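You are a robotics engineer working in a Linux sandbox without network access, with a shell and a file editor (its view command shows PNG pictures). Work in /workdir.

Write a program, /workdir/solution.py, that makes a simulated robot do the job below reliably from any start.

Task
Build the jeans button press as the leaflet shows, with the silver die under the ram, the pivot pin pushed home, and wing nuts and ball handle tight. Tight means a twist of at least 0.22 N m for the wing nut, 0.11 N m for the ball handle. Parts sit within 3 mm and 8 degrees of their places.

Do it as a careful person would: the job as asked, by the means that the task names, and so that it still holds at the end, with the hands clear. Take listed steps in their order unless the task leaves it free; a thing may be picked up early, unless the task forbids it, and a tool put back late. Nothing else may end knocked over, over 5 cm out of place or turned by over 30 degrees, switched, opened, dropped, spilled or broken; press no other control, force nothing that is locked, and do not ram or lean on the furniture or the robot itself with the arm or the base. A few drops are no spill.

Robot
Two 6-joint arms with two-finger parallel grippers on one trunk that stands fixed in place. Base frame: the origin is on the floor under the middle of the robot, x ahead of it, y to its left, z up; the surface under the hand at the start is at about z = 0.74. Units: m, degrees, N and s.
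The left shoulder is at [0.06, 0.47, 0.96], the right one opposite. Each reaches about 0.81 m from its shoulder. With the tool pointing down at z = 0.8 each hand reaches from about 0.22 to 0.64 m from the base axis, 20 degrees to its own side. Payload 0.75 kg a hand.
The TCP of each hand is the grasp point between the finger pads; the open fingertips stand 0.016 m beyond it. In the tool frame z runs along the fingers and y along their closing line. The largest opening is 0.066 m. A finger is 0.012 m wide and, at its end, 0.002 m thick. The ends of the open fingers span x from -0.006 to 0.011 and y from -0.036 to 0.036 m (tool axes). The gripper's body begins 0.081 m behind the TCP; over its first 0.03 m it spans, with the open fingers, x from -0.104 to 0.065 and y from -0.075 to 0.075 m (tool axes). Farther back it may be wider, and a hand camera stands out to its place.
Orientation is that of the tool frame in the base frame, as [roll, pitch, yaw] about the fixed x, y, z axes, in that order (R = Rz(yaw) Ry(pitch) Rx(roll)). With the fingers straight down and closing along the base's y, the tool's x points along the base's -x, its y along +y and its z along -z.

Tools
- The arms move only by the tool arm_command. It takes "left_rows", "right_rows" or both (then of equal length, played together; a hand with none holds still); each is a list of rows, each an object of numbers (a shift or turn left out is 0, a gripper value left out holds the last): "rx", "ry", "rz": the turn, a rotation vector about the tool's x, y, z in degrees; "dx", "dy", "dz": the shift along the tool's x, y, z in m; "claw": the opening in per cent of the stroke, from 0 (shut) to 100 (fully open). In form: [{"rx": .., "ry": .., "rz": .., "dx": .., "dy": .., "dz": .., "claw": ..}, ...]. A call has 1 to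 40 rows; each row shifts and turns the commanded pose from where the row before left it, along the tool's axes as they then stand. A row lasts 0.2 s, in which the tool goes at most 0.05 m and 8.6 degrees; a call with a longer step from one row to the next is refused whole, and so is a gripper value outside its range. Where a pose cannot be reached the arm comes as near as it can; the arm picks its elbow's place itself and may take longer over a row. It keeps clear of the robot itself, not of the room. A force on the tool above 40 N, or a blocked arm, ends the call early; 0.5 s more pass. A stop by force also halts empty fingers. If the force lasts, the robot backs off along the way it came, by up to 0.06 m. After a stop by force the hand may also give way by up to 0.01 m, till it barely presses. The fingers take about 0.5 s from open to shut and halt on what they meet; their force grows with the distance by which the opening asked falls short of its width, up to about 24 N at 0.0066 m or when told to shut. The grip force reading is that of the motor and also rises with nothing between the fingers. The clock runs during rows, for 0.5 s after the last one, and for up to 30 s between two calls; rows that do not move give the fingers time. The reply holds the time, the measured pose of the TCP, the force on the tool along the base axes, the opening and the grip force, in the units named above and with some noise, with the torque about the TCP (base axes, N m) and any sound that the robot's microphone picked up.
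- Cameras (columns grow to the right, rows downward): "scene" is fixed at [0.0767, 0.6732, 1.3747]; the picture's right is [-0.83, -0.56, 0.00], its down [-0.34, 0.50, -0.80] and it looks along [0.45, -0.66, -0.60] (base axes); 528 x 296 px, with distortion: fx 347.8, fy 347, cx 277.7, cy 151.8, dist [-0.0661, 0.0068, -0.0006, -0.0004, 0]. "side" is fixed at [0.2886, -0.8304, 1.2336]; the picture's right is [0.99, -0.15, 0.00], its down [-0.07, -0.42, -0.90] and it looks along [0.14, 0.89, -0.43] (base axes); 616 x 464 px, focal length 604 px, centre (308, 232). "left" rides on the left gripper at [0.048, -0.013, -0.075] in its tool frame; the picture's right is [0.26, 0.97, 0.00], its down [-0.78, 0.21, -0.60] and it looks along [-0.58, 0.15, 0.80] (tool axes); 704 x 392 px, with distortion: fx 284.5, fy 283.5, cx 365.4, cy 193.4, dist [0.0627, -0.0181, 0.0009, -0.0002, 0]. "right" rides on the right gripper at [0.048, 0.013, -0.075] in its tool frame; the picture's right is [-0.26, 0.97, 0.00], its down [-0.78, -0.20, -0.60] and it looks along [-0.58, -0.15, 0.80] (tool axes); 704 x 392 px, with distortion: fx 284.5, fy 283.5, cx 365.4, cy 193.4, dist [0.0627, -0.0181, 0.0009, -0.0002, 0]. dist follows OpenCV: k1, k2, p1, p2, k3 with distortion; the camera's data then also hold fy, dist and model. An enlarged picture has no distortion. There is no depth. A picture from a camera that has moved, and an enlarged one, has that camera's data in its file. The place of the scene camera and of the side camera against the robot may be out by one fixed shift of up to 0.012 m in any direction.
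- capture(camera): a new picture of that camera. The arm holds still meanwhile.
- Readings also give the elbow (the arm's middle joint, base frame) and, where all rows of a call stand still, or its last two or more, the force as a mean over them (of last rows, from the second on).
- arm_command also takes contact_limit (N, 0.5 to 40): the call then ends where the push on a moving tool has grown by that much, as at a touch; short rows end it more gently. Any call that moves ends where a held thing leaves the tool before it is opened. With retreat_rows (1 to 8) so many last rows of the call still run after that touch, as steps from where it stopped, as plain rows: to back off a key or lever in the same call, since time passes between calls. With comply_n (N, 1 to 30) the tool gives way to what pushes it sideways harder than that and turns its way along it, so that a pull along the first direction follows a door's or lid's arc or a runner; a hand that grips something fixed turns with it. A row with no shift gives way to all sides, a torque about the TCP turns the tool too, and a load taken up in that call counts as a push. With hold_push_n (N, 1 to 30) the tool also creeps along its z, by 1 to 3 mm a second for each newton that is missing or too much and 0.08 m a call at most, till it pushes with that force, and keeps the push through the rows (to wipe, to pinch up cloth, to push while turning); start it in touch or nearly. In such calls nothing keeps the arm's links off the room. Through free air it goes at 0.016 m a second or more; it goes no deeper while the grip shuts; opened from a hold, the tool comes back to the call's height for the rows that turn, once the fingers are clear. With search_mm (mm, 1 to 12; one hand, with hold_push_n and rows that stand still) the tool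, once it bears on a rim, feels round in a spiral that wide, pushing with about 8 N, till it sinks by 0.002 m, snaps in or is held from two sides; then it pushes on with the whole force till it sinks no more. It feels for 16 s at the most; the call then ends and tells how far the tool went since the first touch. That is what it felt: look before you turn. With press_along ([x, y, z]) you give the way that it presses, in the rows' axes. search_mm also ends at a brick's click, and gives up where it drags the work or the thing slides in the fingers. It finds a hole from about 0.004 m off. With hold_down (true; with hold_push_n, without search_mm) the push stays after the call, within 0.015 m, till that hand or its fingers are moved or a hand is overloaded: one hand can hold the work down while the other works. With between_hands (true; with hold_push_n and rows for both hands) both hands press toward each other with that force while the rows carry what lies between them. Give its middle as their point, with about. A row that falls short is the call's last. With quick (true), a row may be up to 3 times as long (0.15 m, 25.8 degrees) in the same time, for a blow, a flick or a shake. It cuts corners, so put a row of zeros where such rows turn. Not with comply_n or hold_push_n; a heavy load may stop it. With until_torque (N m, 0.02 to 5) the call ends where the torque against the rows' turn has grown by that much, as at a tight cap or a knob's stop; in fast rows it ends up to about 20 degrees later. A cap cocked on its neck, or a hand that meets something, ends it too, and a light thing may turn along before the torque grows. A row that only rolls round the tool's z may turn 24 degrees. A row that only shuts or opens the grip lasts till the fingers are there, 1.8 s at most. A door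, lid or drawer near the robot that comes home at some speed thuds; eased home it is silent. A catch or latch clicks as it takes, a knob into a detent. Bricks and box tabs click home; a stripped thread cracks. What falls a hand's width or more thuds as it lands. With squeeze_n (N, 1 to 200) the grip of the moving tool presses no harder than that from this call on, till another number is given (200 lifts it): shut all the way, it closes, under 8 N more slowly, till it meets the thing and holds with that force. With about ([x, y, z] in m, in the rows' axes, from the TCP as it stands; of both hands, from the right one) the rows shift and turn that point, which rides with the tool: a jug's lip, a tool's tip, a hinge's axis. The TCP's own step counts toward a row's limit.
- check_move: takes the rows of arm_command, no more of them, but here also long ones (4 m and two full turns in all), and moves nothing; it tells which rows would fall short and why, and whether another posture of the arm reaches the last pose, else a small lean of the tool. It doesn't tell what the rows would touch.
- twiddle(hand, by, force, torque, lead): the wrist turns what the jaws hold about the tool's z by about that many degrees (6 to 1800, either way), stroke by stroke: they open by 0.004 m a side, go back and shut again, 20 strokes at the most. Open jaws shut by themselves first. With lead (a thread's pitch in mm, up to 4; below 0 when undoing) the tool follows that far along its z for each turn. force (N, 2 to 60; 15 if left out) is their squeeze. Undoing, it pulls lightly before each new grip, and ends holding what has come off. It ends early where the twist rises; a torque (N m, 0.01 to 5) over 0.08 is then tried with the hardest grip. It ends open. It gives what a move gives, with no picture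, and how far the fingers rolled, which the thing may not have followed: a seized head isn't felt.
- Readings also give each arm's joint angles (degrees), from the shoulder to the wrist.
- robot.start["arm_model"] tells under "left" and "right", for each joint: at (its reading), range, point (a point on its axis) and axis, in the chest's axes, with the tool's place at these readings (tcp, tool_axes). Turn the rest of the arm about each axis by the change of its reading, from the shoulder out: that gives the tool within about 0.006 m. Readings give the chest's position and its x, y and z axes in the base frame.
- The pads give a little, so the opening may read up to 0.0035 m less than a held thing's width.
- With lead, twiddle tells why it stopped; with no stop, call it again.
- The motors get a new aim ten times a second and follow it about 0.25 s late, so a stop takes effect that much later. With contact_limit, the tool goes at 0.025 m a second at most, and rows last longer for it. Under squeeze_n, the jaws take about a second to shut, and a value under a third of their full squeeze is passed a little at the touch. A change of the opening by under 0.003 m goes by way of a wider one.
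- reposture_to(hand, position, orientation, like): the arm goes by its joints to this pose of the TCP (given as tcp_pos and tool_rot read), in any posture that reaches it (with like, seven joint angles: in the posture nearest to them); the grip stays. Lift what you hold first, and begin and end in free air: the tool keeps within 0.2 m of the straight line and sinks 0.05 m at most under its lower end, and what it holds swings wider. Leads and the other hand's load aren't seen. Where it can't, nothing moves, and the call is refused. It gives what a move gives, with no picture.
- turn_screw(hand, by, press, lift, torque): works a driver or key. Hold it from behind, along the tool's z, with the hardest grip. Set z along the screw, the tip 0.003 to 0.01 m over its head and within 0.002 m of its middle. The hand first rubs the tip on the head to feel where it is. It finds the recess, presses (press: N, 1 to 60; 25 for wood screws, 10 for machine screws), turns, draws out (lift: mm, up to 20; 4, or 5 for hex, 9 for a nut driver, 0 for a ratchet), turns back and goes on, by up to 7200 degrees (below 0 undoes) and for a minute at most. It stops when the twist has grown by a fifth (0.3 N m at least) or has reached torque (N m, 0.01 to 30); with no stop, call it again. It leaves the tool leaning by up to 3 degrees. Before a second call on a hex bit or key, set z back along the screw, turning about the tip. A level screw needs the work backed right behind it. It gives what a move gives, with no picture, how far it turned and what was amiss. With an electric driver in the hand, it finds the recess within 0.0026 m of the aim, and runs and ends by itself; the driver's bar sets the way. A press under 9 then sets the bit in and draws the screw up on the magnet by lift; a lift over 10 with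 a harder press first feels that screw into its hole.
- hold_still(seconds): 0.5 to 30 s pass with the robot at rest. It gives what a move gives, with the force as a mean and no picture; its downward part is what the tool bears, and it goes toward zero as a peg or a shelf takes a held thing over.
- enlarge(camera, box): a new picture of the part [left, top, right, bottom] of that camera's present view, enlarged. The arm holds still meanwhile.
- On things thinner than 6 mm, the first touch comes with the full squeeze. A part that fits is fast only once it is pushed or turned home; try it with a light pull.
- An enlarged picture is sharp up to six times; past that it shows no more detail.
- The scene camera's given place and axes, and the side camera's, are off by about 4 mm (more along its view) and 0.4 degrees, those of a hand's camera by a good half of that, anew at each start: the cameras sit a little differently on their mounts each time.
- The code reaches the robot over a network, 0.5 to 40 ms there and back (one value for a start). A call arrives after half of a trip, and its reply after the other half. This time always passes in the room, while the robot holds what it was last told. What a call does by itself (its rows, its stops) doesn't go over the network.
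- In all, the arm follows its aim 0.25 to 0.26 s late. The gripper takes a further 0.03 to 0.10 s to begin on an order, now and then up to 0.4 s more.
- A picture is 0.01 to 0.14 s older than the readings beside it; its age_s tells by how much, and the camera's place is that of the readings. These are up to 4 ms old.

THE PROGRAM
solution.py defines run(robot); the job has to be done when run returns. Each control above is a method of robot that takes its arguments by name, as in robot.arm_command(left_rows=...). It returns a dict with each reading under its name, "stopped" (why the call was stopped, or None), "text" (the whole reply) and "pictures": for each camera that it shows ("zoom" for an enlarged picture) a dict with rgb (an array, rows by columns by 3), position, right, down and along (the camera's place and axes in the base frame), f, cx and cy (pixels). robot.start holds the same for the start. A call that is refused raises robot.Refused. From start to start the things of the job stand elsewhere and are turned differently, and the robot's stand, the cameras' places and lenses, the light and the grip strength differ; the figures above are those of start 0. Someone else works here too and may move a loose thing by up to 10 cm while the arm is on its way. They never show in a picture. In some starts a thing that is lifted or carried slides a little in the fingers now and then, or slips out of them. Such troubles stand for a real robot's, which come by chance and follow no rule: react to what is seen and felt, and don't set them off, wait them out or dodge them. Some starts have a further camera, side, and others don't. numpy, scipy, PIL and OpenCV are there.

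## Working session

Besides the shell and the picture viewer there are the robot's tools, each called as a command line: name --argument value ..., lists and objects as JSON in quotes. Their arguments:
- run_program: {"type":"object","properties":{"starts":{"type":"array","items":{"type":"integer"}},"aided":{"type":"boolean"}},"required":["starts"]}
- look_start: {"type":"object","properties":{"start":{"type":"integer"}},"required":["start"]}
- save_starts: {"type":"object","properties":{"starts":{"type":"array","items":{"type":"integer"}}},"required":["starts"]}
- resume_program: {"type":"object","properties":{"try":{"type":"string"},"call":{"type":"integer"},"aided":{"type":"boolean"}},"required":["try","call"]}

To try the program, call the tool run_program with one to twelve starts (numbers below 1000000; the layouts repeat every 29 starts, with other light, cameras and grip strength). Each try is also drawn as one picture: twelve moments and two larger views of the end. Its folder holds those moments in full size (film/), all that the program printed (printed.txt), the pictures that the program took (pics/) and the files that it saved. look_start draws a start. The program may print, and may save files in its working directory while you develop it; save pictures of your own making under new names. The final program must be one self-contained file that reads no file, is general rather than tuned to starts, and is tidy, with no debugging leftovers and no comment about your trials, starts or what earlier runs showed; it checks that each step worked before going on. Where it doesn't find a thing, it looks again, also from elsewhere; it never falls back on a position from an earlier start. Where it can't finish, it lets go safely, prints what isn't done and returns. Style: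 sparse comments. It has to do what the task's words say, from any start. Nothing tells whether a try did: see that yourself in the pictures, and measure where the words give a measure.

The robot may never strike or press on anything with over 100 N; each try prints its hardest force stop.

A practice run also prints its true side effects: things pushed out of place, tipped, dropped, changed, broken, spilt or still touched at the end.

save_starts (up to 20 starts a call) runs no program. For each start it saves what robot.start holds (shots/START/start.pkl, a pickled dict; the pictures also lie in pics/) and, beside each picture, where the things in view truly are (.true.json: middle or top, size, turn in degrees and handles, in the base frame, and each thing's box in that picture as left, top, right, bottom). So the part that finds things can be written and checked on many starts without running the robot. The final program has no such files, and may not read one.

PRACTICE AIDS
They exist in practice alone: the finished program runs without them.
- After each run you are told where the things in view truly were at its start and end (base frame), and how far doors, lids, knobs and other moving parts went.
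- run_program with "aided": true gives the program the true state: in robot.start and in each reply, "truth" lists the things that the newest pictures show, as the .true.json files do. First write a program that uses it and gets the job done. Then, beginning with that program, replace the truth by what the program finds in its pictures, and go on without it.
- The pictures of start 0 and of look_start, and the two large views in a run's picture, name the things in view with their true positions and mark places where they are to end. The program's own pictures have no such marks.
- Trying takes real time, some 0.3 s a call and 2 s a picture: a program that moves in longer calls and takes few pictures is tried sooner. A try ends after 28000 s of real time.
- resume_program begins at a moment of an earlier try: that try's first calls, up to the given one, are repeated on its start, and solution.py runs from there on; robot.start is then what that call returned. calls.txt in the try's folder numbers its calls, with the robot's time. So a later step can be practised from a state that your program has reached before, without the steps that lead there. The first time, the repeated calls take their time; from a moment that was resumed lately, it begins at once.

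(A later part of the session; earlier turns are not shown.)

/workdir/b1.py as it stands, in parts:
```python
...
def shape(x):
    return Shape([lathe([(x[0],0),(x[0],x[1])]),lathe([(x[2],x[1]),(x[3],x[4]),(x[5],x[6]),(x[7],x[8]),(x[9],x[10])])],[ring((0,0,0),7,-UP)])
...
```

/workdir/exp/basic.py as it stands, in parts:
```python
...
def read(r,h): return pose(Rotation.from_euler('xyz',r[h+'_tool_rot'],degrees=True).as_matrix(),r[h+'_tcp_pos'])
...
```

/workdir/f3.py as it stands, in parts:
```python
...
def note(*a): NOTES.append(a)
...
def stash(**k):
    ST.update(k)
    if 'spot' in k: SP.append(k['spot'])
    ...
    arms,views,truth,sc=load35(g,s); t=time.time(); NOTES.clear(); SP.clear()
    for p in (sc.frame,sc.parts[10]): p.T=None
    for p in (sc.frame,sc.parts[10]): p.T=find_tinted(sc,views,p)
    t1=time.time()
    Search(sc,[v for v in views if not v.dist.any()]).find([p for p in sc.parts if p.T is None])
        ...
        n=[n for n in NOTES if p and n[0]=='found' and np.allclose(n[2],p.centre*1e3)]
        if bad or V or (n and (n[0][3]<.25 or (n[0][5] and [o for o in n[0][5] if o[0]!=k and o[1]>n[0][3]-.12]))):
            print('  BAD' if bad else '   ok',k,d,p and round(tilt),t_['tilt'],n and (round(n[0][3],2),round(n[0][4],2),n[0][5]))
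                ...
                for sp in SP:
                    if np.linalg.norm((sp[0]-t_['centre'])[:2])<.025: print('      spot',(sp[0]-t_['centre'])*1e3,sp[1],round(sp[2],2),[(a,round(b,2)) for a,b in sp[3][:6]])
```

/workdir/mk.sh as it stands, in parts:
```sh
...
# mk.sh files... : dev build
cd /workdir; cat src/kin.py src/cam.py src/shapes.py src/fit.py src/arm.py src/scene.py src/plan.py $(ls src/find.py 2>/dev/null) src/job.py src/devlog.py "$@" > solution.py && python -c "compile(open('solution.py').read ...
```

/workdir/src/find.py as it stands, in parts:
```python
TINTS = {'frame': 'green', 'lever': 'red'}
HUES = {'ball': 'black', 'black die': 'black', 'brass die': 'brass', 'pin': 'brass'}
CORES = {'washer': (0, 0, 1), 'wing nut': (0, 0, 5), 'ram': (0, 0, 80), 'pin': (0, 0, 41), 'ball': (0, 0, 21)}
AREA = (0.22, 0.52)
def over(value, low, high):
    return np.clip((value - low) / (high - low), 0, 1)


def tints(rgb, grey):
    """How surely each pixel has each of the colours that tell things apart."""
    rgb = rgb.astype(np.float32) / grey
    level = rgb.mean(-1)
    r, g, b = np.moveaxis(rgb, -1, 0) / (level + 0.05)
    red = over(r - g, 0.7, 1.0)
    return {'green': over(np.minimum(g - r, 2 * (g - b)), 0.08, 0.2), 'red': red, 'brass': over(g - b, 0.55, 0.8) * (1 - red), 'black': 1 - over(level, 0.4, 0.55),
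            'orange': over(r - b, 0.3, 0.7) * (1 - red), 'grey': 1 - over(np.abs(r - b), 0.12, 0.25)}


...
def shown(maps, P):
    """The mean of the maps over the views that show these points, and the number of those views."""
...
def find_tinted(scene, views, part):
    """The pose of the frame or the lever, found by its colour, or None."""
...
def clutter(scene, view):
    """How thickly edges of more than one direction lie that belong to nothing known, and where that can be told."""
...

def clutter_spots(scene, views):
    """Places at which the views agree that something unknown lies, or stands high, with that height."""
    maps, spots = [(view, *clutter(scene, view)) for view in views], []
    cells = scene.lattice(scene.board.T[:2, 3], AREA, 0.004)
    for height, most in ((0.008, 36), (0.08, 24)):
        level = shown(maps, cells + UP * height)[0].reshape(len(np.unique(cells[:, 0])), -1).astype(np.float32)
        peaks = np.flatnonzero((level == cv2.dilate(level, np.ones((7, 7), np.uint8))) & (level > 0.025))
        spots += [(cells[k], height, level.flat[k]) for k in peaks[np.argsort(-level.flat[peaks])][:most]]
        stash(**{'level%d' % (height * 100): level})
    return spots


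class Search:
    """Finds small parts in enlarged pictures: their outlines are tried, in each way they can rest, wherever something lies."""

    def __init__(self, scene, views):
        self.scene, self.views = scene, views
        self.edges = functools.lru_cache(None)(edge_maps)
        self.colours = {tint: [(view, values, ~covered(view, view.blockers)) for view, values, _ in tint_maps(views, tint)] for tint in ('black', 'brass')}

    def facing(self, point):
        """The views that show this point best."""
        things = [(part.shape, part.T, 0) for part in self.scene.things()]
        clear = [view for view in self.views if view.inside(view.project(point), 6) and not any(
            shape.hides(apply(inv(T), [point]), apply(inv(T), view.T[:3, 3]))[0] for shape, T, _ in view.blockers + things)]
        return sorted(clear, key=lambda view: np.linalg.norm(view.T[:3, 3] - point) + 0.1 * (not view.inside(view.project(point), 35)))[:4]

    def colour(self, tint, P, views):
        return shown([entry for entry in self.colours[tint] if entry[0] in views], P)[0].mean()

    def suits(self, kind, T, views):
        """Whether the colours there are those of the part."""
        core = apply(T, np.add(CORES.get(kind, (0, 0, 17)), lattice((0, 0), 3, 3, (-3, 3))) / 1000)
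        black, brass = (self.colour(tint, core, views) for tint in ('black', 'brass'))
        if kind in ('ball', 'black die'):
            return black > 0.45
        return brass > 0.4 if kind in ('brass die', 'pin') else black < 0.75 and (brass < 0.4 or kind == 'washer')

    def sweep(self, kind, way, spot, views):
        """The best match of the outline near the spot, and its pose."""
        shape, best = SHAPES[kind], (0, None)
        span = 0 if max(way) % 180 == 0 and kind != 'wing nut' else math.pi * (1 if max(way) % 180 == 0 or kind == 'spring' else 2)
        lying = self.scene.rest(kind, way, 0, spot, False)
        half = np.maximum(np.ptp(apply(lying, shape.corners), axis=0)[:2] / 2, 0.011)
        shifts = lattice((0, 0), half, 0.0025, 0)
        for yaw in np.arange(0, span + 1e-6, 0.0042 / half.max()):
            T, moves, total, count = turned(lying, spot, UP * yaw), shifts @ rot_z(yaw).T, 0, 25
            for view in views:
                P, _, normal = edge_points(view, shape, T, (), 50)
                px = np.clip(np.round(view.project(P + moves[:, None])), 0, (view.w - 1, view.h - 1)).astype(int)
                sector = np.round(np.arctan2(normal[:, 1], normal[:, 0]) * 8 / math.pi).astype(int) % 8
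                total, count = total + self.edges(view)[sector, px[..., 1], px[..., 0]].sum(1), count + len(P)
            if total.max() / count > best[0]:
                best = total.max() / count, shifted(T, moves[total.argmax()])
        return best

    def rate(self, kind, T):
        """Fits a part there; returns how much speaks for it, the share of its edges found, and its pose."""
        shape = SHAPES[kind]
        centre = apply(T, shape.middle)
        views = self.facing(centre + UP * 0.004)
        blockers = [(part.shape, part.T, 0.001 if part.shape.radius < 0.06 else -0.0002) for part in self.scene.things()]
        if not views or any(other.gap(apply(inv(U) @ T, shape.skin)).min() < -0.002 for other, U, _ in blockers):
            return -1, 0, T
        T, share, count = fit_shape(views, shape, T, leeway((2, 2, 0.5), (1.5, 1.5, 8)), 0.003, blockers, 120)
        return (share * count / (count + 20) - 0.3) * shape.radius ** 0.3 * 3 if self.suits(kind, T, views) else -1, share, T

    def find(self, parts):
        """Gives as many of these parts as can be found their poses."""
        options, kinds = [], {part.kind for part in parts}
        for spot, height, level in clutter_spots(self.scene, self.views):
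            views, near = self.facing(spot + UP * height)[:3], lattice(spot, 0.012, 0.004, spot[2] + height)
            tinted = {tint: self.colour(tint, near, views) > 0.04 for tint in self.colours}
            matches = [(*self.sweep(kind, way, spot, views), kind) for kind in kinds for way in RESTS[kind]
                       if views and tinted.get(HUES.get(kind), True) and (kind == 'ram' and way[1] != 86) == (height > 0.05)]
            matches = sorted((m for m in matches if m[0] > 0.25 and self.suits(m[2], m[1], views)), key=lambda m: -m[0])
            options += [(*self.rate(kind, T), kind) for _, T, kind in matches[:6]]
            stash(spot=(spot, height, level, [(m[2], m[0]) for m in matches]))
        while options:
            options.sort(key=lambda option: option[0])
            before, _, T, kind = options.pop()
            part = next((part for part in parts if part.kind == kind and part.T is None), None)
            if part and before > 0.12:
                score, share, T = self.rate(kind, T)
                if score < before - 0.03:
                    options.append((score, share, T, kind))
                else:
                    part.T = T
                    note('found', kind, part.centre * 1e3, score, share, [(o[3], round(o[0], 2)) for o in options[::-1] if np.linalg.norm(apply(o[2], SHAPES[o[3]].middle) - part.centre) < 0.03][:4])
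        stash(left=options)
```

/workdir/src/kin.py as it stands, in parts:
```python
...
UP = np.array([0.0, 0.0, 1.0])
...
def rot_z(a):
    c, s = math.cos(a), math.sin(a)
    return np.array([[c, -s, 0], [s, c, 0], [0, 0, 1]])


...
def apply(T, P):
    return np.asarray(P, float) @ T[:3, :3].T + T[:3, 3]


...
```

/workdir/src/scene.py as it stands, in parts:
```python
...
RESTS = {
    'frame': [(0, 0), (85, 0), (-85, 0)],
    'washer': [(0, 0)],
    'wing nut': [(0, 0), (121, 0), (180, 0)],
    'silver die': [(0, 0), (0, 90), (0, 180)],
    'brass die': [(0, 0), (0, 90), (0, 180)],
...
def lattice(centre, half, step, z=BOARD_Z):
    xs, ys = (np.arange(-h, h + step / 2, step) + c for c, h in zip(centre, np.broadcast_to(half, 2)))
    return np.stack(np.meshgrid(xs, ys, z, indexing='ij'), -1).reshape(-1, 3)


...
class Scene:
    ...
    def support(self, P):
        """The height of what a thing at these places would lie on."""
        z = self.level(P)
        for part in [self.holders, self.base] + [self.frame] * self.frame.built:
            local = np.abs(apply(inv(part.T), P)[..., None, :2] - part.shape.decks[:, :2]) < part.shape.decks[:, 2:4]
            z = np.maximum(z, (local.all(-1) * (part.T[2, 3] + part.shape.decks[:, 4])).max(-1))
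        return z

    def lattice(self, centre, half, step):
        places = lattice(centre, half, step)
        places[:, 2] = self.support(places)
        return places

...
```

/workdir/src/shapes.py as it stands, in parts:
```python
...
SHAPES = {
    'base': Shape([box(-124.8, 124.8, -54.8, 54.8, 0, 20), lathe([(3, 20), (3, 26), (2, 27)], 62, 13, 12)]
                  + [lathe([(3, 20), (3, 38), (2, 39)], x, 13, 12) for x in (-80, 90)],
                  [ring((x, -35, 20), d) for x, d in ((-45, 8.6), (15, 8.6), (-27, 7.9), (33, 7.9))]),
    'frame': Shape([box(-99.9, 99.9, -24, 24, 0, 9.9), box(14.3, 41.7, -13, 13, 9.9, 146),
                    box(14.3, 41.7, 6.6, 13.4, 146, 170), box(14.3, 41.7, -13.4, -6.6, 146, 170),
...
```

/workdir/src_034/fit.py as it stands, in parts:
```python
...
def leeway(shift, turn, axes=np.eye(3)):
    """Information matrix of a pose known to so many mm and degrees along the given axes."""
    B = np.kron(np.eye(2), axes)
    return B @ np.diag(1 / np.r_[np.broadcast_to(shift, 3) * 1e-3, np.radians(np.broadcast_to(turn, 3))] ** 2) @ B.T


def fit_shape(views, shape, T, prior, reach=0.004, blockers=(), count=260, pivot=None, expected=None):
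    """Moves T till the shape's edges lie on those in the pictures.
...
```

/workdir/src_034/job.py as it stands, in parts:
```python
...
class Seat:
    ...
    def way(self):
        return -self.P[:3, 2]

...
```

View /workdir/tmp/m.png

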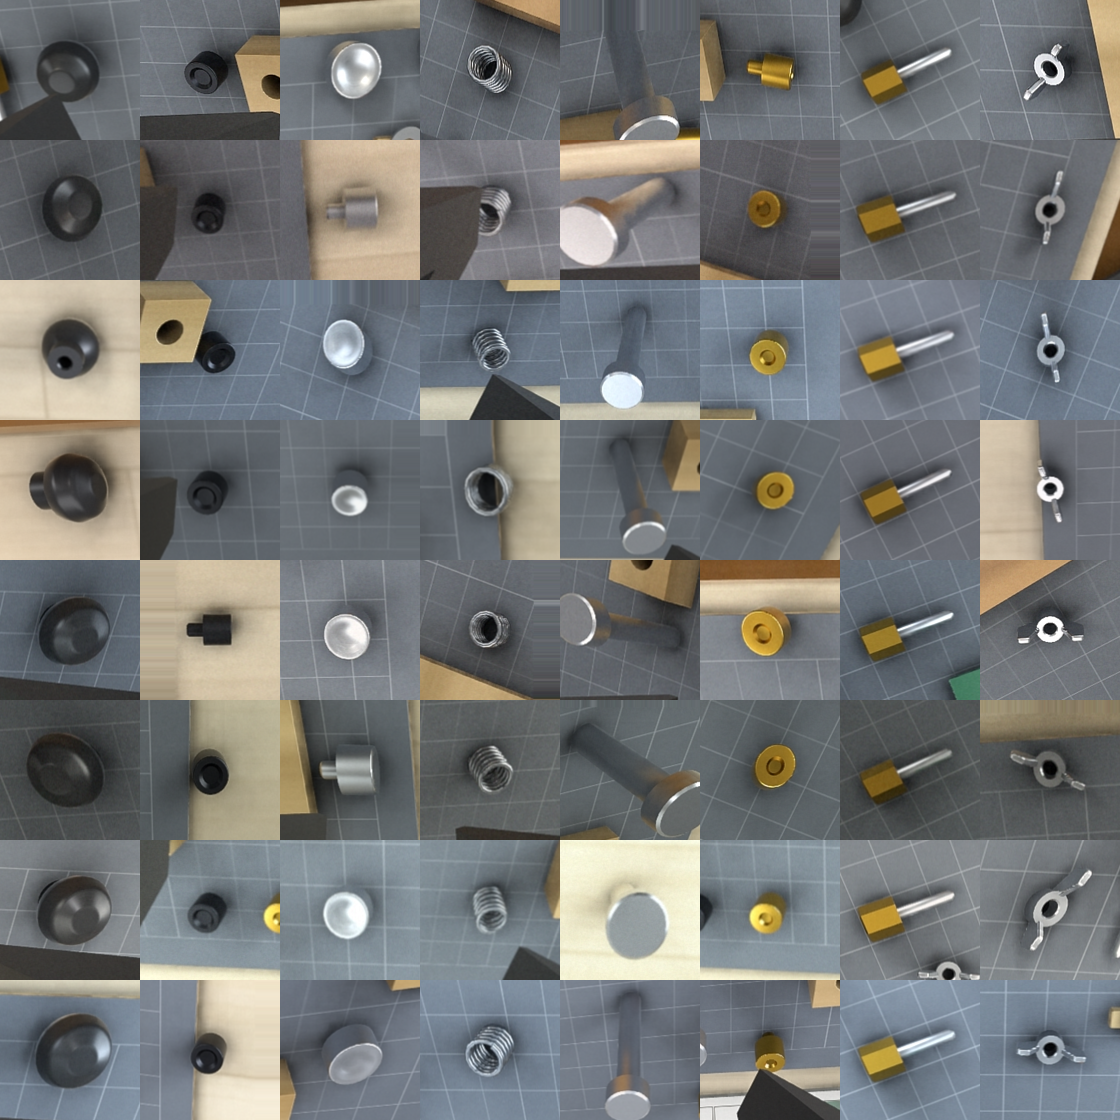

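```bash
cd /workdir; python - <<'EOF'
s=open('src/find.py').read()
s=s.replace("HUES = {'ball': 'black', ","HUES = {'ball': 'dark', ")
s=s.replace("""    return {'green': over(np.minimum(g - r, 2 * (g - b)), 0.08, 0.2), 'red': red, 'brass': over(g - b, 0.55, 0.8) * (1 - red), 'black': 1 - over(level, 0.4, 0.55),
            'orange': over(r - b, 0.3, 0.7) * (1 - red), 'grey': 1 - over(np.abs(r - b), 0.12, 0.25)}""",
"""    return {'green': over(np.minimum(g - r, 2 * (g - b)), 0.08, 0.2), 'red': red, 'brass': over(g - b, 0.55, 0.8) * (1 - red),
            'orange': over(r - b, 0.3, 0.7) * (1 - red), 'grey': 1 - over(np.abs(r - b), 0.12, 0.25),
            'black': 1 - over(level, 0.4, 0.55), 'dark': 1 - over(level, 0.65, 0.85)}""")
s=s.replace("for tint in ('black', 'brass')}\n","for tint in set(HUES.values())}\n")
s=s.replace("""        black, brass = (self.colour(tint, core, views) for tint in ('black', 'brass'))
        if kind in ('ball', 'black die'):
            return black > 0.45
        return brass > 0.4 if kind in ('brass die', 'pin') else black < 0.75 and (brass < 0.4 or kind == 'washer')""",
"""        if kind in HUES:
            return self.colour(HUES[kind], core, views) > 0.42
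        return (self.colour('black', core, views) < 0.75 or kind == 'spring') and (self.colour('brass', core, views) < 0.4 or kind == 'washer')""")
s=s.replace("""        half = np.maximum(np.ptp(apply(lying, shape.corners), axis=0)[:2] / 2, 0.011)""","""        half = np.maximum(np.ptp(apply(lying, shape.corners), axis=0)[:2] / 2 + 0.002, 0.012)""")
s=s.replace("""shifts @ rot_z(yaw).T, 0, 25
""","""shifts @ rot_z(yaw).T, 0, 25
            moves[:, 2] = self.scene.support(spot + moves) - spot[2]
""")
s=s.replace("leeway((2, 2, 0.5), (1.5, 1.5, 8)), 0.003, blockers, 120)","leeway((2, 2, 0.5), (tilt, tilt, 8)), 0.003, blockers, 120)")
s=s.replace("""        T, share, count = fit_shape(views, shape, T, leeway((2, 2, 0.5), (tilt""","""        tilt = 1.5 if kind in ('ram', 'pin') else 0.5
        T, share, count = fit_shape(views, shape, T, leeway((2, 2, 0.5), (tilt""")
a=s.index("def clutter_spots"); b=s.index("class Search")
s=s[:a]+'''def clutter_spots(scene, views, heights):
    """Places at which the views agree that something unknown lies at these heights."""
    maps, spots = [(view, *clutter(scene, view)) for view in views], []
    cells = scene.lattice(scene.board.T[:2, 3], AREA, 0.004)
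    for height in heights:
        level = shown(maps, cells + UP * height)[0].reshape(len(np.unique(cells[:, 0])), -1).astype(np.float32)
        peaks = np.flatnonzero((level == cv2.dilate(level, np.ones((7, 7), np.uint8))) & (level > 0.02))
        spots += [(cells[k], height) for k in peaks[np.argsort(-level.flat[peaks])][:24]]
    return spots


'''+s[b:]
a=s.index("    def find(self, parts):")
s=s[:a]+'''    def matches(self, spot, height, kinds):
        """What may lie at this spot, or stand there with its top at that height."""
        views, near = self.facing(spot + UP * height)[:3], lattice(spot, 0.012, 0.004, spot[2] + height)
        tinted = {tint: self.colour(tint, near, views) > 0.04 for tint in self.colours}
        found = [(*self.sweep(kind, way, spot, views), kind) for kind in kinds for way in RESTS[kind]
                 if views and tinted.get(HUES.get(kind), True) and (kind == 'ram' and way[1] != 86) == (height > 0.05)]
        found = sorted((m for m in found if m[0] > 0.25 and self.suits(m[2], m[1], views)), key=lambda m: -m[0])
        stash(spot=(spot, height, 0, [(m[2], m[0]) for m in found]))
        return [(*self.rate(kind, T), kind) for _, T, kind in found[:6]]

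    def find(self, parts):
        """Gives as many of these parts as can be found their poses, the surest first."""
        options, tried = [], []
        for heights, least in (((0.008,), 0.27), ((0.008, 0.08), 0.22), ((0.008, 0.08), 0.14)):
            kinds = {part.kind for part in parts if part.T is None}
            for spot, height in clutter_spots(self.scene, self.views, heights) if kinds else ():
                if all(np.linalg.norm(spot + UP * height - other) > 0.006 for other in tried):
                    tried.append(spot + UP * height)
                    options += self.matches(spot, height, kinds)
            while max([0] + [option[0] for option in options]) > least:
                options.sort(key=lambda option: option[0])
                before, _, T, kind = options.pop()
                part = next((part for part in parts if part.kind == kind and part.T is None), None)
                score, share, T = self.rate(kind, T) if part else (0, 0, T)
                if score < before - 0.03:
                    options.append((score, share, T, kind))
                else:
                    part.T, part.score = T, score
                    note('found', kind, part.centre * 1e3, score, share, [(o[3], round(o[0], 2)) for o in options[::-1] if np.linalg.norm(apply(o[2], SHAPES[o[3]].middle) - part.centre) < 0.03][:4])
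'''
open('src/find.py','w').write(s)
s=open('f3.py').read()
s=s.replace("if bad or V or (n and (n[0][3]<.25 or (n[0][5] and [o for o in n[0][5] if o[0]!=k and o[1]>n[0][3]-.12]))):","if bad or V or (n and (n[0][3]<.2 or (n[0][5] and [o for o in n[0][5] if o[0]!=k and o[1]>n[0][3]-.05]))):")
s=s.replace("""    for p in (sc.frame,sc.parts[10]): p.T=None
    for p in (sc.frame,sc.parts[10]): p.T=find_tinted(sc,views,p)
""","")
s=s.replace("sp[3][:6]","sp[3][:3]")
open('f3.py','w').write(s)
EOF
(python f3.py 5 6 7 8 9 10 > tmp/a.txt 2>&1 & python f3.py 11 13 14 15 17 18 > tmp/b.txt 2>&1; wait); cat tmp/a.txt tmp/b.txt | cut -c1-220
```

```text
START 5 62 0.0 30.5
   ok spring [-0.2 -0.  -1. ] 1 0 (0.19, 0.58, [('washer', 0.17), ('silver die', 0.16), ('wing nut', 0.06), ('silver die', 0.04)])
START 6 60 0.0 32.4
  BAD silver die None None 90 []
      spot [ -0.4  -3.2 -11. ] 0.008 0 [('silver die', 0.29), ('spring', 0.28), ('washer', 0.27)]
      spot [ -0.4  16.8 -11. ] 0.008 0 [('silver die', 0.28), ('washer', 0.27), ('spring', 0.27)]
  BAD ram None None 0 []
      spot [ -2.4   2.8 -43. ] 0.008 0 [('ram', 0.32), ('washer', 0.26), ('wing nut', 0.26)]
   ok ball [-0.3  0.2 -0.1] 0 0 (0.2, 0.61, [('ball', 0.18), ('ball', 0.1), ('ball', 0.07), ('ball', 0.0)])
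START 7 66 0.0 38.1
  BAD spring None None 0 []
      spot [ -1.5   4.  -13. ] 0.008 0 [('washer', 0.57), ('spring', 0.53), ('silver die', 0.51)]
      spot [  6.5  24.  -13. ] 0.08 0 []
  BAD ball [ 1.5 -2.9 -2.3] 69 180 (0.23, 0.66, [('ball', 0.19), ('ball', 0.13), ('wing nut', -0.11), ('silver die', -0.11)])
      spot [  1.5  10.  -17. ] 0.008 0 [('ball', 0.44), ('ball', 0.43), ('ball', 0.41)]
START 8 66 0.0 37.0
   ok ball [-0.5  0.1 -0.6] 69 69 (0.2, 0.63, [('ball', 0.04), ('wing nut', -0.03), ('washer', -0.03), ('ball', -0.06)])
START 9 70 0.0 40.0
START 10 67 0.0 44.8
START 11 71 0.0 33.1
   ok spring [-0.1  0.1 -1.6] 0 0 (0.17, 0.53, [('washer', 0.11), ('silver die', 0.06), ('spring', 0.03), ('silver die', 0.02)])
START 13 63 0.0 36.8
   ok spring [-0.1 -0.6 -0.8] 0 0 (0.22, 0.63, [('black die', 0.17), ('washer', 0.17), ('black die', 0.13), ('silver die', 0.06)])
START 14 60 0.0 34.4
   ok spring [ 1.2  0.3 -0.5] 0 0 (0.17, 0.62, [('spring', 0.15), ('silver die', 0.08), ('silver die', 0.07), ('washer', 0.06)])
   ok ram [ 0.3  0.2 -0.1] 1 0 (0.18, 0.53, [])
START 15 66 0.0 35.8
   ok wing nut [-0.3  0.   0.1] 121 121 (0.16, 0.54, [('silver die', -0.0), ('washer', -0.0), ('silver die', -0.05), ('wing nut', -0.07)])
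START 17 64 0.0 36.8
  BAD frame [-0.5  3.6 -0.1] 3 5 []
   ok brass die [-0.7 -0.1 -0.4] 90 90 (0.2, 0.56, [('spring', 0.06), ('washer', -0.05), ('pin', -0.06), ('wing nut', -0.06)])
START 18 60 0.0 47.9
  BAD brass die [ 9.   0.6 -0.2] 180 0 (0.28, 0.78, [('brass die', 0.25), ('brass die', 0.07), ('washer', 0.03), ('wing nut', -1)])
      spot [  4.9   3.9 -13. ] 0.008 0 [('brass die', 0.4), ('brass die', 0.39), ('pin', 0.34)]
```

```bash
cd /workdir; python f4.py "silver die,ram" 6 2>&1 | cut -c1-420; python f4.py spring 7 5 11 14| cut -c1-300;  python f4.py "brass die" 18| cut -c1-400
```

```text
6 silver die 1 90 0.751 [((0, 0), 0.25, -0.1, 0.23, array([-2.7,  3.4,  1.7]), [0.0, 0.0]), ((0, 90), 0.31, 0.11, 0.5, array([ 0.1,  0.4, -0. ]), [0.0, 0.0]), ((0, 180), 0.24, -0.07, 0.25, array([2.7, 9.1, 1.7]), [0.0, 0.0])]
6 ram 3 0 0.789 [((0, 0), 0.53, 0.29, 0.59, array([-0.2, -0.2, -0. ]), [0.0, 0.0]), ((0, 86), 0.28, -0.12, 0.21, array([-13.8, -27.5, -40.1]), [0.0, 0.0]), ((0, 180), 0.25, -0.1, 0.23, array([-0. ,  1.2,  0. ]), [0.0, 0.0])]
7 spring 1 0 0.759 [((0, 0), 0.45, 0.2, 0.61, array([-2.1, -0.5, -0.6]), [0.27, 0.0]), ((0, 90), 0.38, 0.01, 0.36, array([ 1.4,  1.8, -3.8]), [0.29, 0.0])]
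5 spring 3 0 0.759 [((0, 0), 0.6, 0.18, 0.55, array([-0.6,  0.3, -0.7]), [0.39, 0.0]), ((0, 90), 0.46, 0.01, 0.34, array([-3.4, -0.5, -3.8]), [0.41, 0.0])]
11 spring 3 0 0.759 [((0, 0), 0.55, 0.18, 0.54, array([-0.2,  0.1, -1.3]), [0.18, 0.0]), ((0, 90), 0.45, 0.04, 0.36, array([ 2.5,  0.1, -4.6]), [0.11, 0.0])]
14 spring 1 0 0.759 [((0, 0), 0.46, 0.19, 0.64, array([ 1.2,  0.4, -0.5]), [0.29, 0.0]), ((0, 90), 0.4, 0.15, 0.58, array([ 1.4,  0.8, -3.9]), [0.28, 0.0])]
18 brass die 1 0 0.759 [((0, 0), 0.4, 0.24, 0.73, array([-0.3, -0.5, -0.4]), [0.24, 0.55]), ((0, 90), 0.33, 0.07, 0.48, array([12.1,  0.8, -3.9]), [0.51, 0.57]), ((0, 180), 0.42, 0.27, 0.78, array([ 9. ,  0.6, -0.2]), [0.37, 0.56])]
```

```bash
cd /workdir; ls runs | tr '\n' ' ' | cut -c1-1500; ls runs/034_start0 | head -30; cat runs/034_start0/printed.txt | head
```

```text
002_start0 003_start0 004_start0 004_start29 004_start58 005_start1 006_start0 007_start0 008_start0 008_start13 008_start15 009_start12 009_start13 009_start15 009_start17 009_start19 009_start2 009_start3 009_start5 009_start6 009_start7 009_start8 009_start9 010_start0 010_start13 010_start2 011_start0 011_start2 012_start0 013_start0 014_start0 014_start2 015_start0 015_start13 015_start2 016_start0 016_start13 016_start2 016_start3 017_start13 018_start0 019_start0 019_start13 020_start0 020_start1 020_start17 020_start18 020_start7 020_start9 021_start0 021_start13 021_start2 021_start7 022_start0 023_start0 023_start13 023_start2 023_start7 024_start7 025_start2 026_start7 027_start2 028_start7 029_start2 030_start2 031_start7 032_start2 033_start7 034_start0 034_start1 034_start10 034_start12 034_start2 034_start3 034_start4 034_start6 035_start10 035_start11 035_start13 035_start14 035_start15 035_start17 035_start18 035_start5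 035_start6 035_start7 035_start8 035_start9 
calls.txt
film
film.png
log.pkl
notes.txt
pics
printed.txt
solution.py
stash.pkl
state_0.pkl
state_1.pkl
state_10.pkl
state_11in.pkl
state_12.pkl
state_12in.pkl
state_2.pkl
state_3.pkl
state_3in.pkl
state_5.pkl
state_6.pkl
state_7.pkl
state_8.pkl
state_9.pkl
state_survey.pkl
FAILED 4 <run_path>.Setback: the wing nut does not go in
FAILED 11 <run_path>.Setback: the pin is not home
```

```bash
cd /workdir; cat > mv.py <<'EOF'
import pickle,glob,sys,numpy as np
for d in sorted(glob.glob('runs/03[0-5]_start*')+glob.glob('runs/02[5-9]_start*')):
    try: log=pickle.load(open(d+'/log.pkl','rb'))
    except: continue
    last={}; hands=[]
    for n,name,kw,r in log:
        if 'left_tcp_pos' in r: hands.append((n,r['left_tcp_pos'],r['right_tcp_pos'],r['left_gripper_width'],r['right_gripper_width']))
        for t in r.get('truth',[]) if r.get('pictures') else []:
            k=t['name']
            if k in('washer','wing nut'): continue
            c=np.array(t['centre'])
            if k in last:
                n0,c0=last[k]
                if np.linalg.norm((c-c0)[:2])>.012 and c[2]<.84:
                    H=[h for h in hands if h[0]>=n0]
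                    dmin=min([np.linalg.norm(np.array(h[i])-c0) for h in H for i in(1,2)]+[9])
                    if dmin>(.13 if 'frame' in k else .06) and not (k in last and last.get(k+'*')): print(d[5:],k,n0,n,np.round((c-c0)*1e3),'nearest hand',round(dmin,3))
                    last[k+'*']=1
            last[k]=(n,c)
EOF
python mv.py
```

```text
028_start7 press base 476 479 [-13.  -4.  -1.] nearest hand 0.082
034_start0 button die 731 734 [ -82. -223.   13.] nearest hand 0.197
034_start0 rivet die 767 769 [  26. -126.    1.] nearest hand 0.129
034_start0 eyelet die 803 806 [149.  39.   8.] nearest hand 0.137
034_start0 pivot pin 1121 1129 [  96. -195. -163.] nearest hand 0.146
034_start1 press lever 56 58 [  24. -268.    1.] nearest hand 0.294
034_start1 button die 844 847 [ 127. -214.   10.] nearest hand 0.171
034_start1 rivet die 880 883 [ 144. -153.    3.] nearest hand 0.175
034_start1 eyelet die 919 922 [ 148. -148.    3.] nearest hand 0.154
034_start10 button die 1384 1386 [ 207. -235.    4.] nearest hand 0.298
034_start10 rivet die 1420 1422 [-146.  -78.    3.] nearest hand 0.168
034_start10 eyelet die 1454 1457 [ -19. -162.    1.] nearest hand 0.151
034_start12 press base 525 532 [  7. -21.   0.] nearest hand 0.09
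034_start12 button die 597 600 [-190. -116.    8.] nearest hand 0.232
034_start12 rivet die 629 631 [ 73. -73.   5.] nearest hand 0.1
034_start12 eyelet die 664 666 [  89. -289.    2.] nearest hand 0.3
034_start12 return spring 738 768 [-44.  39. -35.] nearest hand 0.114
034_start2 button die 337 340 [  -6. -170.   14.] nearest hand 0.146
034_start2 rivet die 378 380 [ 117. -208.    4.] nearest hand 0.228
034_start2 eyelet die 416 418 [168. -43.   2.] nearest hand 0.172
034_start2 press lever 602 643 [ 65.  31. -93.] nearest hand 0.144
034_start3 button die 658 661 [-99.  37.  13.] nearest hand 0.122
034_start3 rivet die 692 694 [ 149. -120.    0.] nearest hand 0.19
034_start3 eyelet die 767 770 [-119. -318.    1.] nearest hand 0.319
034_start4 press lever 56 58 [-296. -151.   -5.] nearest hand 0.326
034_start4 button die 416 419 [ 212. -100.   19.] nearest hand 0.155
034_start4 rivet die 450 452 [107.  35.   2.] nearest hand 0.116
034_start4 eyelet die 491 494 [-114. -181.    2.] nearest hand 0.181
034_start6 rivet die 617 619 [ -45. -169.    1.] nearest hand 0.173
034_start6 eyelet die 664 667 [-180. -266.    4.] nearest hand 0.245
034_start6 press lever 799 801 [-89. 158.  -1.] nearest hand 0.193
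034_start6 ball handle 942 944 [-177.   83.    0.] nearest hand 0.199
```

```bash
cd /workdir; grep -H . runs/034_start*/printed.txt | cut -c1-150; cat > mv.py <<'EOF'
import pickle,glob,sys,numpy as np
for d in sorted(glob.glob('runs/0[2-3]*_start*')+glob.glob('runs/01*_start*')):
    try: log=pickle.load(open(d+'/log.pkl','rb'))
    except: continue
    first={}; hands=[]; touched=set()
    for n,name,kw,r in log:
        if 'left_tcp_pos' in r:
            hands.append((n,r['left_tcp_pos'],r['right_tcp_pos']))
            for k,(n0,c0) in first.items():
                if min(np.linalg.norm(np.array(r[s+'_tcp_pos'])-c0) for s in('left','right'))<(.1 if 'frame' in k or 'lever' in k or 'ram' in k else .035): touched.add(k)
        for t in r.get('truth',[]) if r.get('pictures') else []:
            k=t['name']; c=np.array(t['centre'])
            if k in('washer','wing nut'): continue
            if k in first and k not in touched and np.linalg.norm((c-first[k][1])[:2])>.01:
                n0,c0=first[k]; touched.add(k)
                H=[h for h in hands if h[0]>=n0]
                if np.linalg.norm(c-c0)<.13: print(d[5:],k,n0,n,np.round((c-c0)*1e3),'nearest hand',round(min([np.linalg.norm(np.array(h[i])-c0) for h in H for i in(1,2)]+[9]),3))
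            first[k]=(n,c) if k not in touched else first[k]
EOF
python mv.py
```

```text
runs/034_start0/printed.txt:FAILED 4 <run_path>.Setback: the wing nut does not go in
runs/034_start0/printed.txt:FAILED 11 <run_path>.Setback: the pin is not home
runs/034_start1/printed.txt:FAILED 3 <run_path>.Setback: the wing nut does not get tight
runs/034_start1/printed.txt:FAILED 4 <run_path>.Setback: the wing nut is not where it was
runs/034_start10/printed.txt:FAILED 3 <run_path>.Setback: the wing nut is not on its stud
runs/034_start10/printed.txt:FAILED 4 <run_path>.Setback: the wing nut does not get tight
runs/034_start10/printed.txt:FAILED 8 <run_path>.Halted: stopped in row 16 (left hand): the force on the tool passed i
runs/034_start10/printed.txt:FAILED 9 <run_path>.Halted: stopped in row 15 (left hand): the force on the tool passed i
runs/034_start12/printed.txt:FAILED 3 <run_path>.Setback: the wing nut is not on its stud
runs/034_start12/printed.txt:FAILED 4 <run_path>.Setback: the wing nut is not on its stud
runs/034_start12/printed.txt:FAILED 10 <run_path>.Setback: the lever is not where it was
runs/034_start2/printed.txt:FAILED 3 <run_path>.Halted: stopped in row 1 (left hand): the held thing left the tool; t
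runs/034_start2/printed.txt:FAILED 4 <run_path>.Halted: stopped (right hand): the force on the tool passed its limit 
runs/034_start2/printed.txt:FAILED 12 <run_path>.Setback: the ball is not on its stud
runs/034_start3/printed.txt:FAILED 1 <run_path>.Setback: missed the washer
runs/034_start3/printed.txt:FAILED 2 <run_path>.Setback: missed the washer
runs/034_start3/printed.txt:FAILED 4 <run_path>.Setback: the wing nut does not go in
runs/034_start3/printed.txt:FAILED 11 <run_path>.Setback: the pin is not home
runs/034_start3/printed.txt:FAILED 12 <run_path>.Halted: out of reach
runs/034_start4/printed.txt:FAILED 3 <run_path>.Setback: the wing nut is not on its stud
runs/034_start4/printed.txt:FAILED 4 <run_path>.Halted: stopped in row 1 (right hand): the held thing left the tool; 
runs/034_start4/printed.txt:FAILED 8 <run_path>.Setback: the spring is not where it was
runs/034_start4/printed.txt:FAILED 9 IndexError: list index out of range
runs/034_start6/printed.txt:FAILED 2 <run_path>.Halted: stopped in row 23 (right hand): the held thing left the tool;
runs/034_start6/printed.txt:FAILED 4 <run_path>.Halted: stopped (right hand): the held thing left the tool; the comma
runs/034_start6/printed.txt:FAILED 5 <run_path>.Setback: the silver die is not where it was
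runs/034_start6/printed.txt:FAILED 11 <run_path>.Setback: the pin is not home
runs/034_start6/printed.txt:FAILED 12 <run_path>.Setback: the ball is not on its stud
010_start13 button die 95 98 [-59.  17.  -2.] nearest hand 0.086
016_start3 pivot pin 47 63 [-15.  18.   0.] nearest hand 0.168
028_start7 press base 476 479 [-13.  -4.  -1.] nearest hand 0.082
034_start12 press base 525 532 [  7. -21.   0.] nearest hand 0.09
034_start4 return spring 509 513 [89.  0.  0.] nearest hand 0.051
```

```bash
cd /workdir; for s in 0 1 2 3 6; do echo "--- $s"; awk '/===== pin/{p=1} /===== ball/{p=0} p' runs/034_start$s/notes.txt | grep -E "plan|probe|press|fit pin|TRUE|pinch|>>" | tail -9 | cut -c1-330; done; grep -h stroke runs/034_start*/notes.txt | awk '{for(i=1;i<=NF;i++) if($i=="friction") print $(i+1)}' | sort | uniq -c | tr '\n' ' '
```

```text
--- 0
[962] plan pin right ((0, 0, 41), (0, 1, 0)) 90 1 0.91 True
[965]   fit pin [ 0.1  0.6 -0.1] [ 0.1 -0.1  0.1] 0.818 236
[1015]   probe 1.2/10.0T 0.8/5.7T 0.5/5.5T 0.1/6.1T 0.5/5.6T 0.1/5.6 0.4/5.2T 0.2/5.8T 0.6/6.6T 0.2/6.1 1.1/4.3T 0.3/4.3T 0.1/4.5T 0.2/4.6T 0.2/4.5T 0.8/3.4T 0.3/3.4 0.2/3.6 0.7/4.9 0.4/3.7 1.1/2.5 0.3/2.5 0.3/2.3 0.8/2.3 0.6/1.9 0.4/1.6 0.2/1.6 0.5/0.8 0.4/1.7 0.1/1.7 0.3/1.4W 1.6/-0.5W 2.3/-1.1W 1.8/-2.0W 0.9/-2.8 met [ 0.  -0
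[1028]   press 1.1/21.2 1.3/18.0 1.3/14.4 2.0/10.6 2.4/7.7 2.0/4.9 1.8/3.8 2.0/3.4 1.8/3.7 1.8/4.1 2.0/2.6 2.0/2.6 1.9/2.7 1.7/3.4 turn [-1.6  6.3 10.9]
[1031]   fit pin [0.7 0.2 0.7] [ 0.1  0.4 -3.9] 0.189 180
[1031]    TRUE pin [ 24.7 -28.5 155. ] yaw -3 tilt 100 | base [474. -19. 765.] -89
[1046]   pinch 43.5
[1046]    TRUE lever [-39.8   1.6 158. ] yaw -2 tilt 0 | base [474. -19. 765.] -89
[1046]    TRUE pin [ 24.7 -28.5 155. ] yaw -3 tilt 100 | base [474. -19. 765.] -89
--- 1
[1139]   probe 1.0/8.8 0.4/10.2 0.9/11.6 0.4/10.3 0.4/9.4 0.5/10.4 0.3/10.4 0.7/10.6 0.3/10.7 0.4/10.2 0.6/7.8 1.0/7.4T 0.9/7.6 1.4/8.1T 0.2/8.5 0.1/8.4 0.1/8.3 0.1/8.1 0.0/8.0 0.1/7.8 0.0/7.7 0.1/7.6 0.1/7.6 0.2/7.5T 0.0/6.7T 0.9/6.7 0.2/6.8 1.1/4.9T 0.4/4.9 1.1/5.2T 0.2/5.2 2.7/3.0T 0.8/2.9T 1.2/3.7T 0.4/3.5 0.8/2.4T 0.8/1.5 0
[1190]   probe 0.8/7.8 0.9/8.0 1.5/8.6T 0.3/8.5 1.5/8.8T 0.6/9.6 0.4/10.5 0.3/9.9 0.4/9.2 0.3/8.2 0.8/8.5 0.2/8.1 0.4/8.0 0.8/8.0 0.6/6.9 1.0/7.1T 0.4/7.0 0.2/7.0 0.1/6.9 0.1/6.8 0.1/6.7 0.1/6.6 0.5/6.1 0.2/6.1 0.2/6.0 0.1/5.9 0.2/5.8 0.9/5.9T 0.9/4.8T 0.2/4.8 0.3/3.0 1.4/2.0T 0.9/3.5T 1.0/3.2T 0.5/3.0T 0.1/1.8T 0.7/2.1T 0.7/2.5
[1221]   probe 0.7/8.8 0.7/6.2 0.6/4.5T 0.2/4.1T 0.6/4.1T 0.3/5.3T 0.1/4.4T 0.2/4.3T 0.9/5.0T 0.2/4.1T 1.2/4.3T 1.2/5.9T 0.4/5.6 0.2/5.6 0.1/4.3T 1.0/4.6T 0.4/4.1 0.8/4.2T 1.0/2.4T 0.1/1.3 0.1/1.6 0.1/1.7 0.3/1.7W 2.4/-0.0W 1.1/-1.7W 1.2/-4.1 met [-0.   0.1 -0. ] turn [-0.6  1.   3. ]
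[1227]   press 1.1/19.9 0.7/15.0 0.8/11.1 1.3/7.1 1.9/3.0 2.2/1.0 0.7/-2.0 turn [-0.2  1.4  4.4]
[1230]   fit pin [-1.8  0.7  0.2] [ 0.7 -1.1  0.4] 0.24 186
[1230]    TRUE pin [ 27.9 -16.2 157. ] yaw -1 tilt 93 | base [524. -70. 765.] -88
[1248]   pinch 46.4
[1248]    TRUE lever [-38.5   1.2 158. ] yaw -1 tilt 0 | base [524. -70. 765.] -88
[1248]    TRUE pin [ 27.9 -16.2 157. ] yaw -1 tilt 93 | base [524. -70. 765.] -88
--- 2
[650]    >> arm_command None stops so far: 1, the hardest at 40 N
[651]    >> reposture_to None stops so far: 1, the hardest at 40 N
[652]    >> arm_command None stops so far: 1, the hardest at 40 N
[653]    >> arm_command None stops so far: 1, the hardest at 40 N
[654]    >> arm_command None stops so far: 1, the hardest at 40 N
[655]    >> arm_command None stops so far: 1, the hardest at 40 N
[656]    >> arm_command None stops so far: 1, the hardest at 40 N
[656]   pinch 44.8
[656]    TRUE pin [ 28. -20. 156.] yaw -4 tilt 101 | base [482.  30. 765.] -90
--- 3
[927]   fit pin [ 0.4  0.4 -0.1] [ 0.1 -0.1  0.2] 0.739 237
[974]   probe 0.8/10.6 1.0/11.0 2.1/8.5T 1.0/6.2T 1.0/6.1T 0.2/6.0 2.4/6.6T 0.2/6.6 0.1/5.4 0.1/5.2 0.1/5.2 0.3/4.9 0.2/4.5 0.2/3.9 0.7/2.3T 0.3/4.5 0.3/4.5 1.0/3.4T 1.0/3.0T 2.3/2.9T 1.2/3.6T 0.8/3.6T 1.7/3.4T 0.7/2.1T 0.5/2.1T 0.7/2.9T 0.3/1.8 0.1/1.6 0.1/1.6 0.1/1.6W 1.7/0.7W 4.4/-0.5W 2.5/-2.2W 1.6/-2.3W 1.7/-3.7 met [ 0.   
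[986]   press 1.5/20.3 0.3/15.2 1.3/12.7 0.7/7.8 0.6/4.7 0.8/5.0 0.8/3.9 1.1/3.8 0.7/2.2 0.8/1.9 0.8/1.9 0.8/0.7 0.8/-0.5 turn [-1.2  2.5 11.5]
[989]   fit pin [ 1.4 -1.5  0.3] [-0. -0.  3.] 0.222 181
[989]    TRUE pin [ 27.2 -25.2 155. ] yaw 15 tilt 100 | base [478. 128. 765.] -95
[1007]    >> arm_command None heard: thud
[1008]   pinch 43
[1008]    TRUE lever [-38.2  -0.8 158. ] yaw 1 tilt 0 | base [478. 128. 765.] -95
[1008]    TRUE pin [ 27.2 -25.2 155. ] yaw 15 tilt 100 | base [478. 128. 765.] -95
--- 6
[849] plan pin right ((0, 0, 41), (0, 1, 0)) 90 1 1.04 True
[853]   fit pin [-0.7  0.5 -0.2] [ 0.1 -0.1  0.3] 0.709 237
[905]   probe 0.7/10.8 0.2/7.7 0.3/6.4 0.2/6.5 0.2/6.4 0.2/6.3 0.3/7.4 0.2/7.4 1.8/7.7T 0.0/7.4 1.6/7.0T 1.0/7.0T 0.9/6.9 0.7/6.9 1.8/7.1T 0.7/5.6 0.1/5.7 0.2/5.8 0.1/5.4 0.0/5.4 0.2/5.1 0.1/5.1T 0.2/5.0T 0.2/4.6T 0.2/4.5T 0.3/4.4T 0.7/2.5T 0.6/3.9 0.7/2.9T 1.0/2.9T 1.3/3.8T 0.2/0.9 0.7/0.9 0.8/0.9 0.1/1.1W 2.5/-0.9W 1.1/-1.4W 1
[911]   press 2.1/20.9 1.5/16.5 1.4/12.8 0.7/9.5 0.4/5.4 0.5/2.0 0.4/0.0 turn [-0.8  1.5  6.9]
[914]   fit pin [ 0.3  0.3 -0.1] [-0.5  0.1 -3.4] 0.293 180
[914]    TRUE pin [ 28.2 -18.8 157. ] yaw -3 tilt 94 | base [516.  26. 765.] -92
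[929]   pinch 42.9
[929]    TRUE lever [-37.5  -0.1 158. ] yaw 0 tilt 0 | base [516.  26. 765.] -92
[929]    TRUE pin [ 28.2 -18.8 157. ] yaw -3 tilt 94 | base [516.  26. 765.] -92
     19 -0.00       6 -0.01       7 0.00      19 0.01      35 0.02      17 0.03      21 0.04      32 0.05      64 0.06      35 0.07      58 0.08       4 0.09       1 0.10       1 0.11 
```

```bash
cd /workdir; for s in 3 6; do echo "--- $s"; awk '/===== washer/{p=1} /===== wing/{p=0} p' runs/034_start$s/notes.txt | grep -E "plan|fit|reach|width|gauge|>>|FAILED|TRUE" | cut -c1-200; done; echo; grep -h -A6 "plan washer" runs/034_start{0,1,2,4,10,12}/notes.txt | grep -E "plan|width" | cut -c1-120
```

```text
--- 3
[165] plan washer left ((0, 0, 1), (0, 1, 0)) 0 1 0.628 True
[169]   fit washer [0.3 0.8 0.6] [-0.1 -0.   0.5] 0.873 259
[170]    reach [ 3.2  0.5 -0.1]
[171]    reach [ 0.4 -1.1 -0.6]
[172]    reach [1.4 0.3 1.3]
[176]   width 2.2 of 18 off [-1.3 -4.   0.6]
[176] FAILED 1 ent call last):
[179] plan washer left ((0, 0, 1), (0, 1, 0)) 30 1 0.928 True
[182]   fit washer [ 0.4 -0.8  0.6] [ 0.1 -0.1 -0.2] 0.878 259
[183]    reach [ 0.  -1.9 -0.7]
[184]    reach [-0.5  1.2  1.2]
[185]    reach [ 0.3 -0.5  1.1]
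[190]   width 9.4 of 18 off [-0.3 -0.8  0.2]
[190] FAILED 2 ent call last):
--- 6
[115] plan washer left ((0, 0, 1), (0, 1, 0)) 20 1 1.77 True
[119]   fit washer [0.6 0.4 0.4] [ 0.  -0.   0.1] 0.911 259
[120]    reach [2.  0.4 1.4]
[121]    reach [ 0.1 -1.2  1.2]
[122]    reach [0.8 0.6 0.7]
[125]   width 16.7 of 18 off [-0.6  0.4 -0.2]
[127]   gauge washer [ 0.  -0.  -0.5] [-0.2 -0.5 -0.1] 0.823 3
[129]   gauge washer [-0.  -0.  -0.1] [-0.2 -0.2 -0.1] 0.863 3
[145]   fit washer [0.2 0.2 1.2] [-0.1  0.2  0.1] 0.953 258
[145]    TRUE washer [-85.   1.  11.] yaw 180 tilt 0 | base [529.  30. 765.] -90
[145] plan washer right ((0, 0, 1), (0, 1, 0)) 30 1 1.79 True
[149]   fit washer [-1.1  1.   0.5] [ 0.1  0.  -0.2] 0.902 259
[150]    reach [-1.8 -0.4  0.5]
[151]    reach [-0.3  0.2  0.6]
[152]    reach [-0.3 -1.9 -0.4]
[157]   width 16.7 of 18 off [-0.1 -0.   0.7]
[159]   gauge washer [ 0.2  0.  -0.4] [0.  0.2 0. ] 0.876 3
[160]    >> arm_command stopped in row 23 (right hand): the held thing left the tool; the commanded pose is now the measured one stopped in row 23 (right hand): the held thing left the tool; the comma
[160] FAILED 2 lf._send(rows, **options)

[133] plan washer left ((0, 0, 1), (0, 1, 0)) 20 1 1.18 True
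[166] plan washer right ((0, 0, 1), (0, 1, 0)) 10 1 1.09 True
[118] plan washer left ((0, 0, 1), (0, 1, 0)) 30 1 1.94 True
[154] plan washer right ((0, 0, 1), (0, 1, 0)) 10 1 0.949 True
[101] plan washer left ((0, 0, 1), (0, 1, 0)) 10 1 1.05 True
[135] plan washer right ((0, 0, 1), (0, 1, 0)) 20 1 1.24 True
[110] plan washer right ((0, 0, 1), (0, 1, 0)) 30 1 1.57 True
[120]   width 16.4 of 18 off [ 0.8 -0.7  0.1]
[144] plan washer right ((0, 0, 1), (0, 1, 0)) 10 1 0.694 True
[155]   width 16.8 of 18 off [-0.7  0.7  1.1]
[150] plan washer left ((0, 0, 1), (0, 1, 0)) 10 -1 1.65 True
[191] plan washer right ((0, 0, 1), (0, 1, 0)) 20 1 1.26 True
[221] plan washer left ((0, 0, 1), (0, 1, 0)) 10 1 0.608 True
[252] plan washer left ((0, 0, 1), (0, 1, 0)) 30 1 2.24 True
[261]   width 16.8 of 18 off [0.6 0.1 0.7]
```

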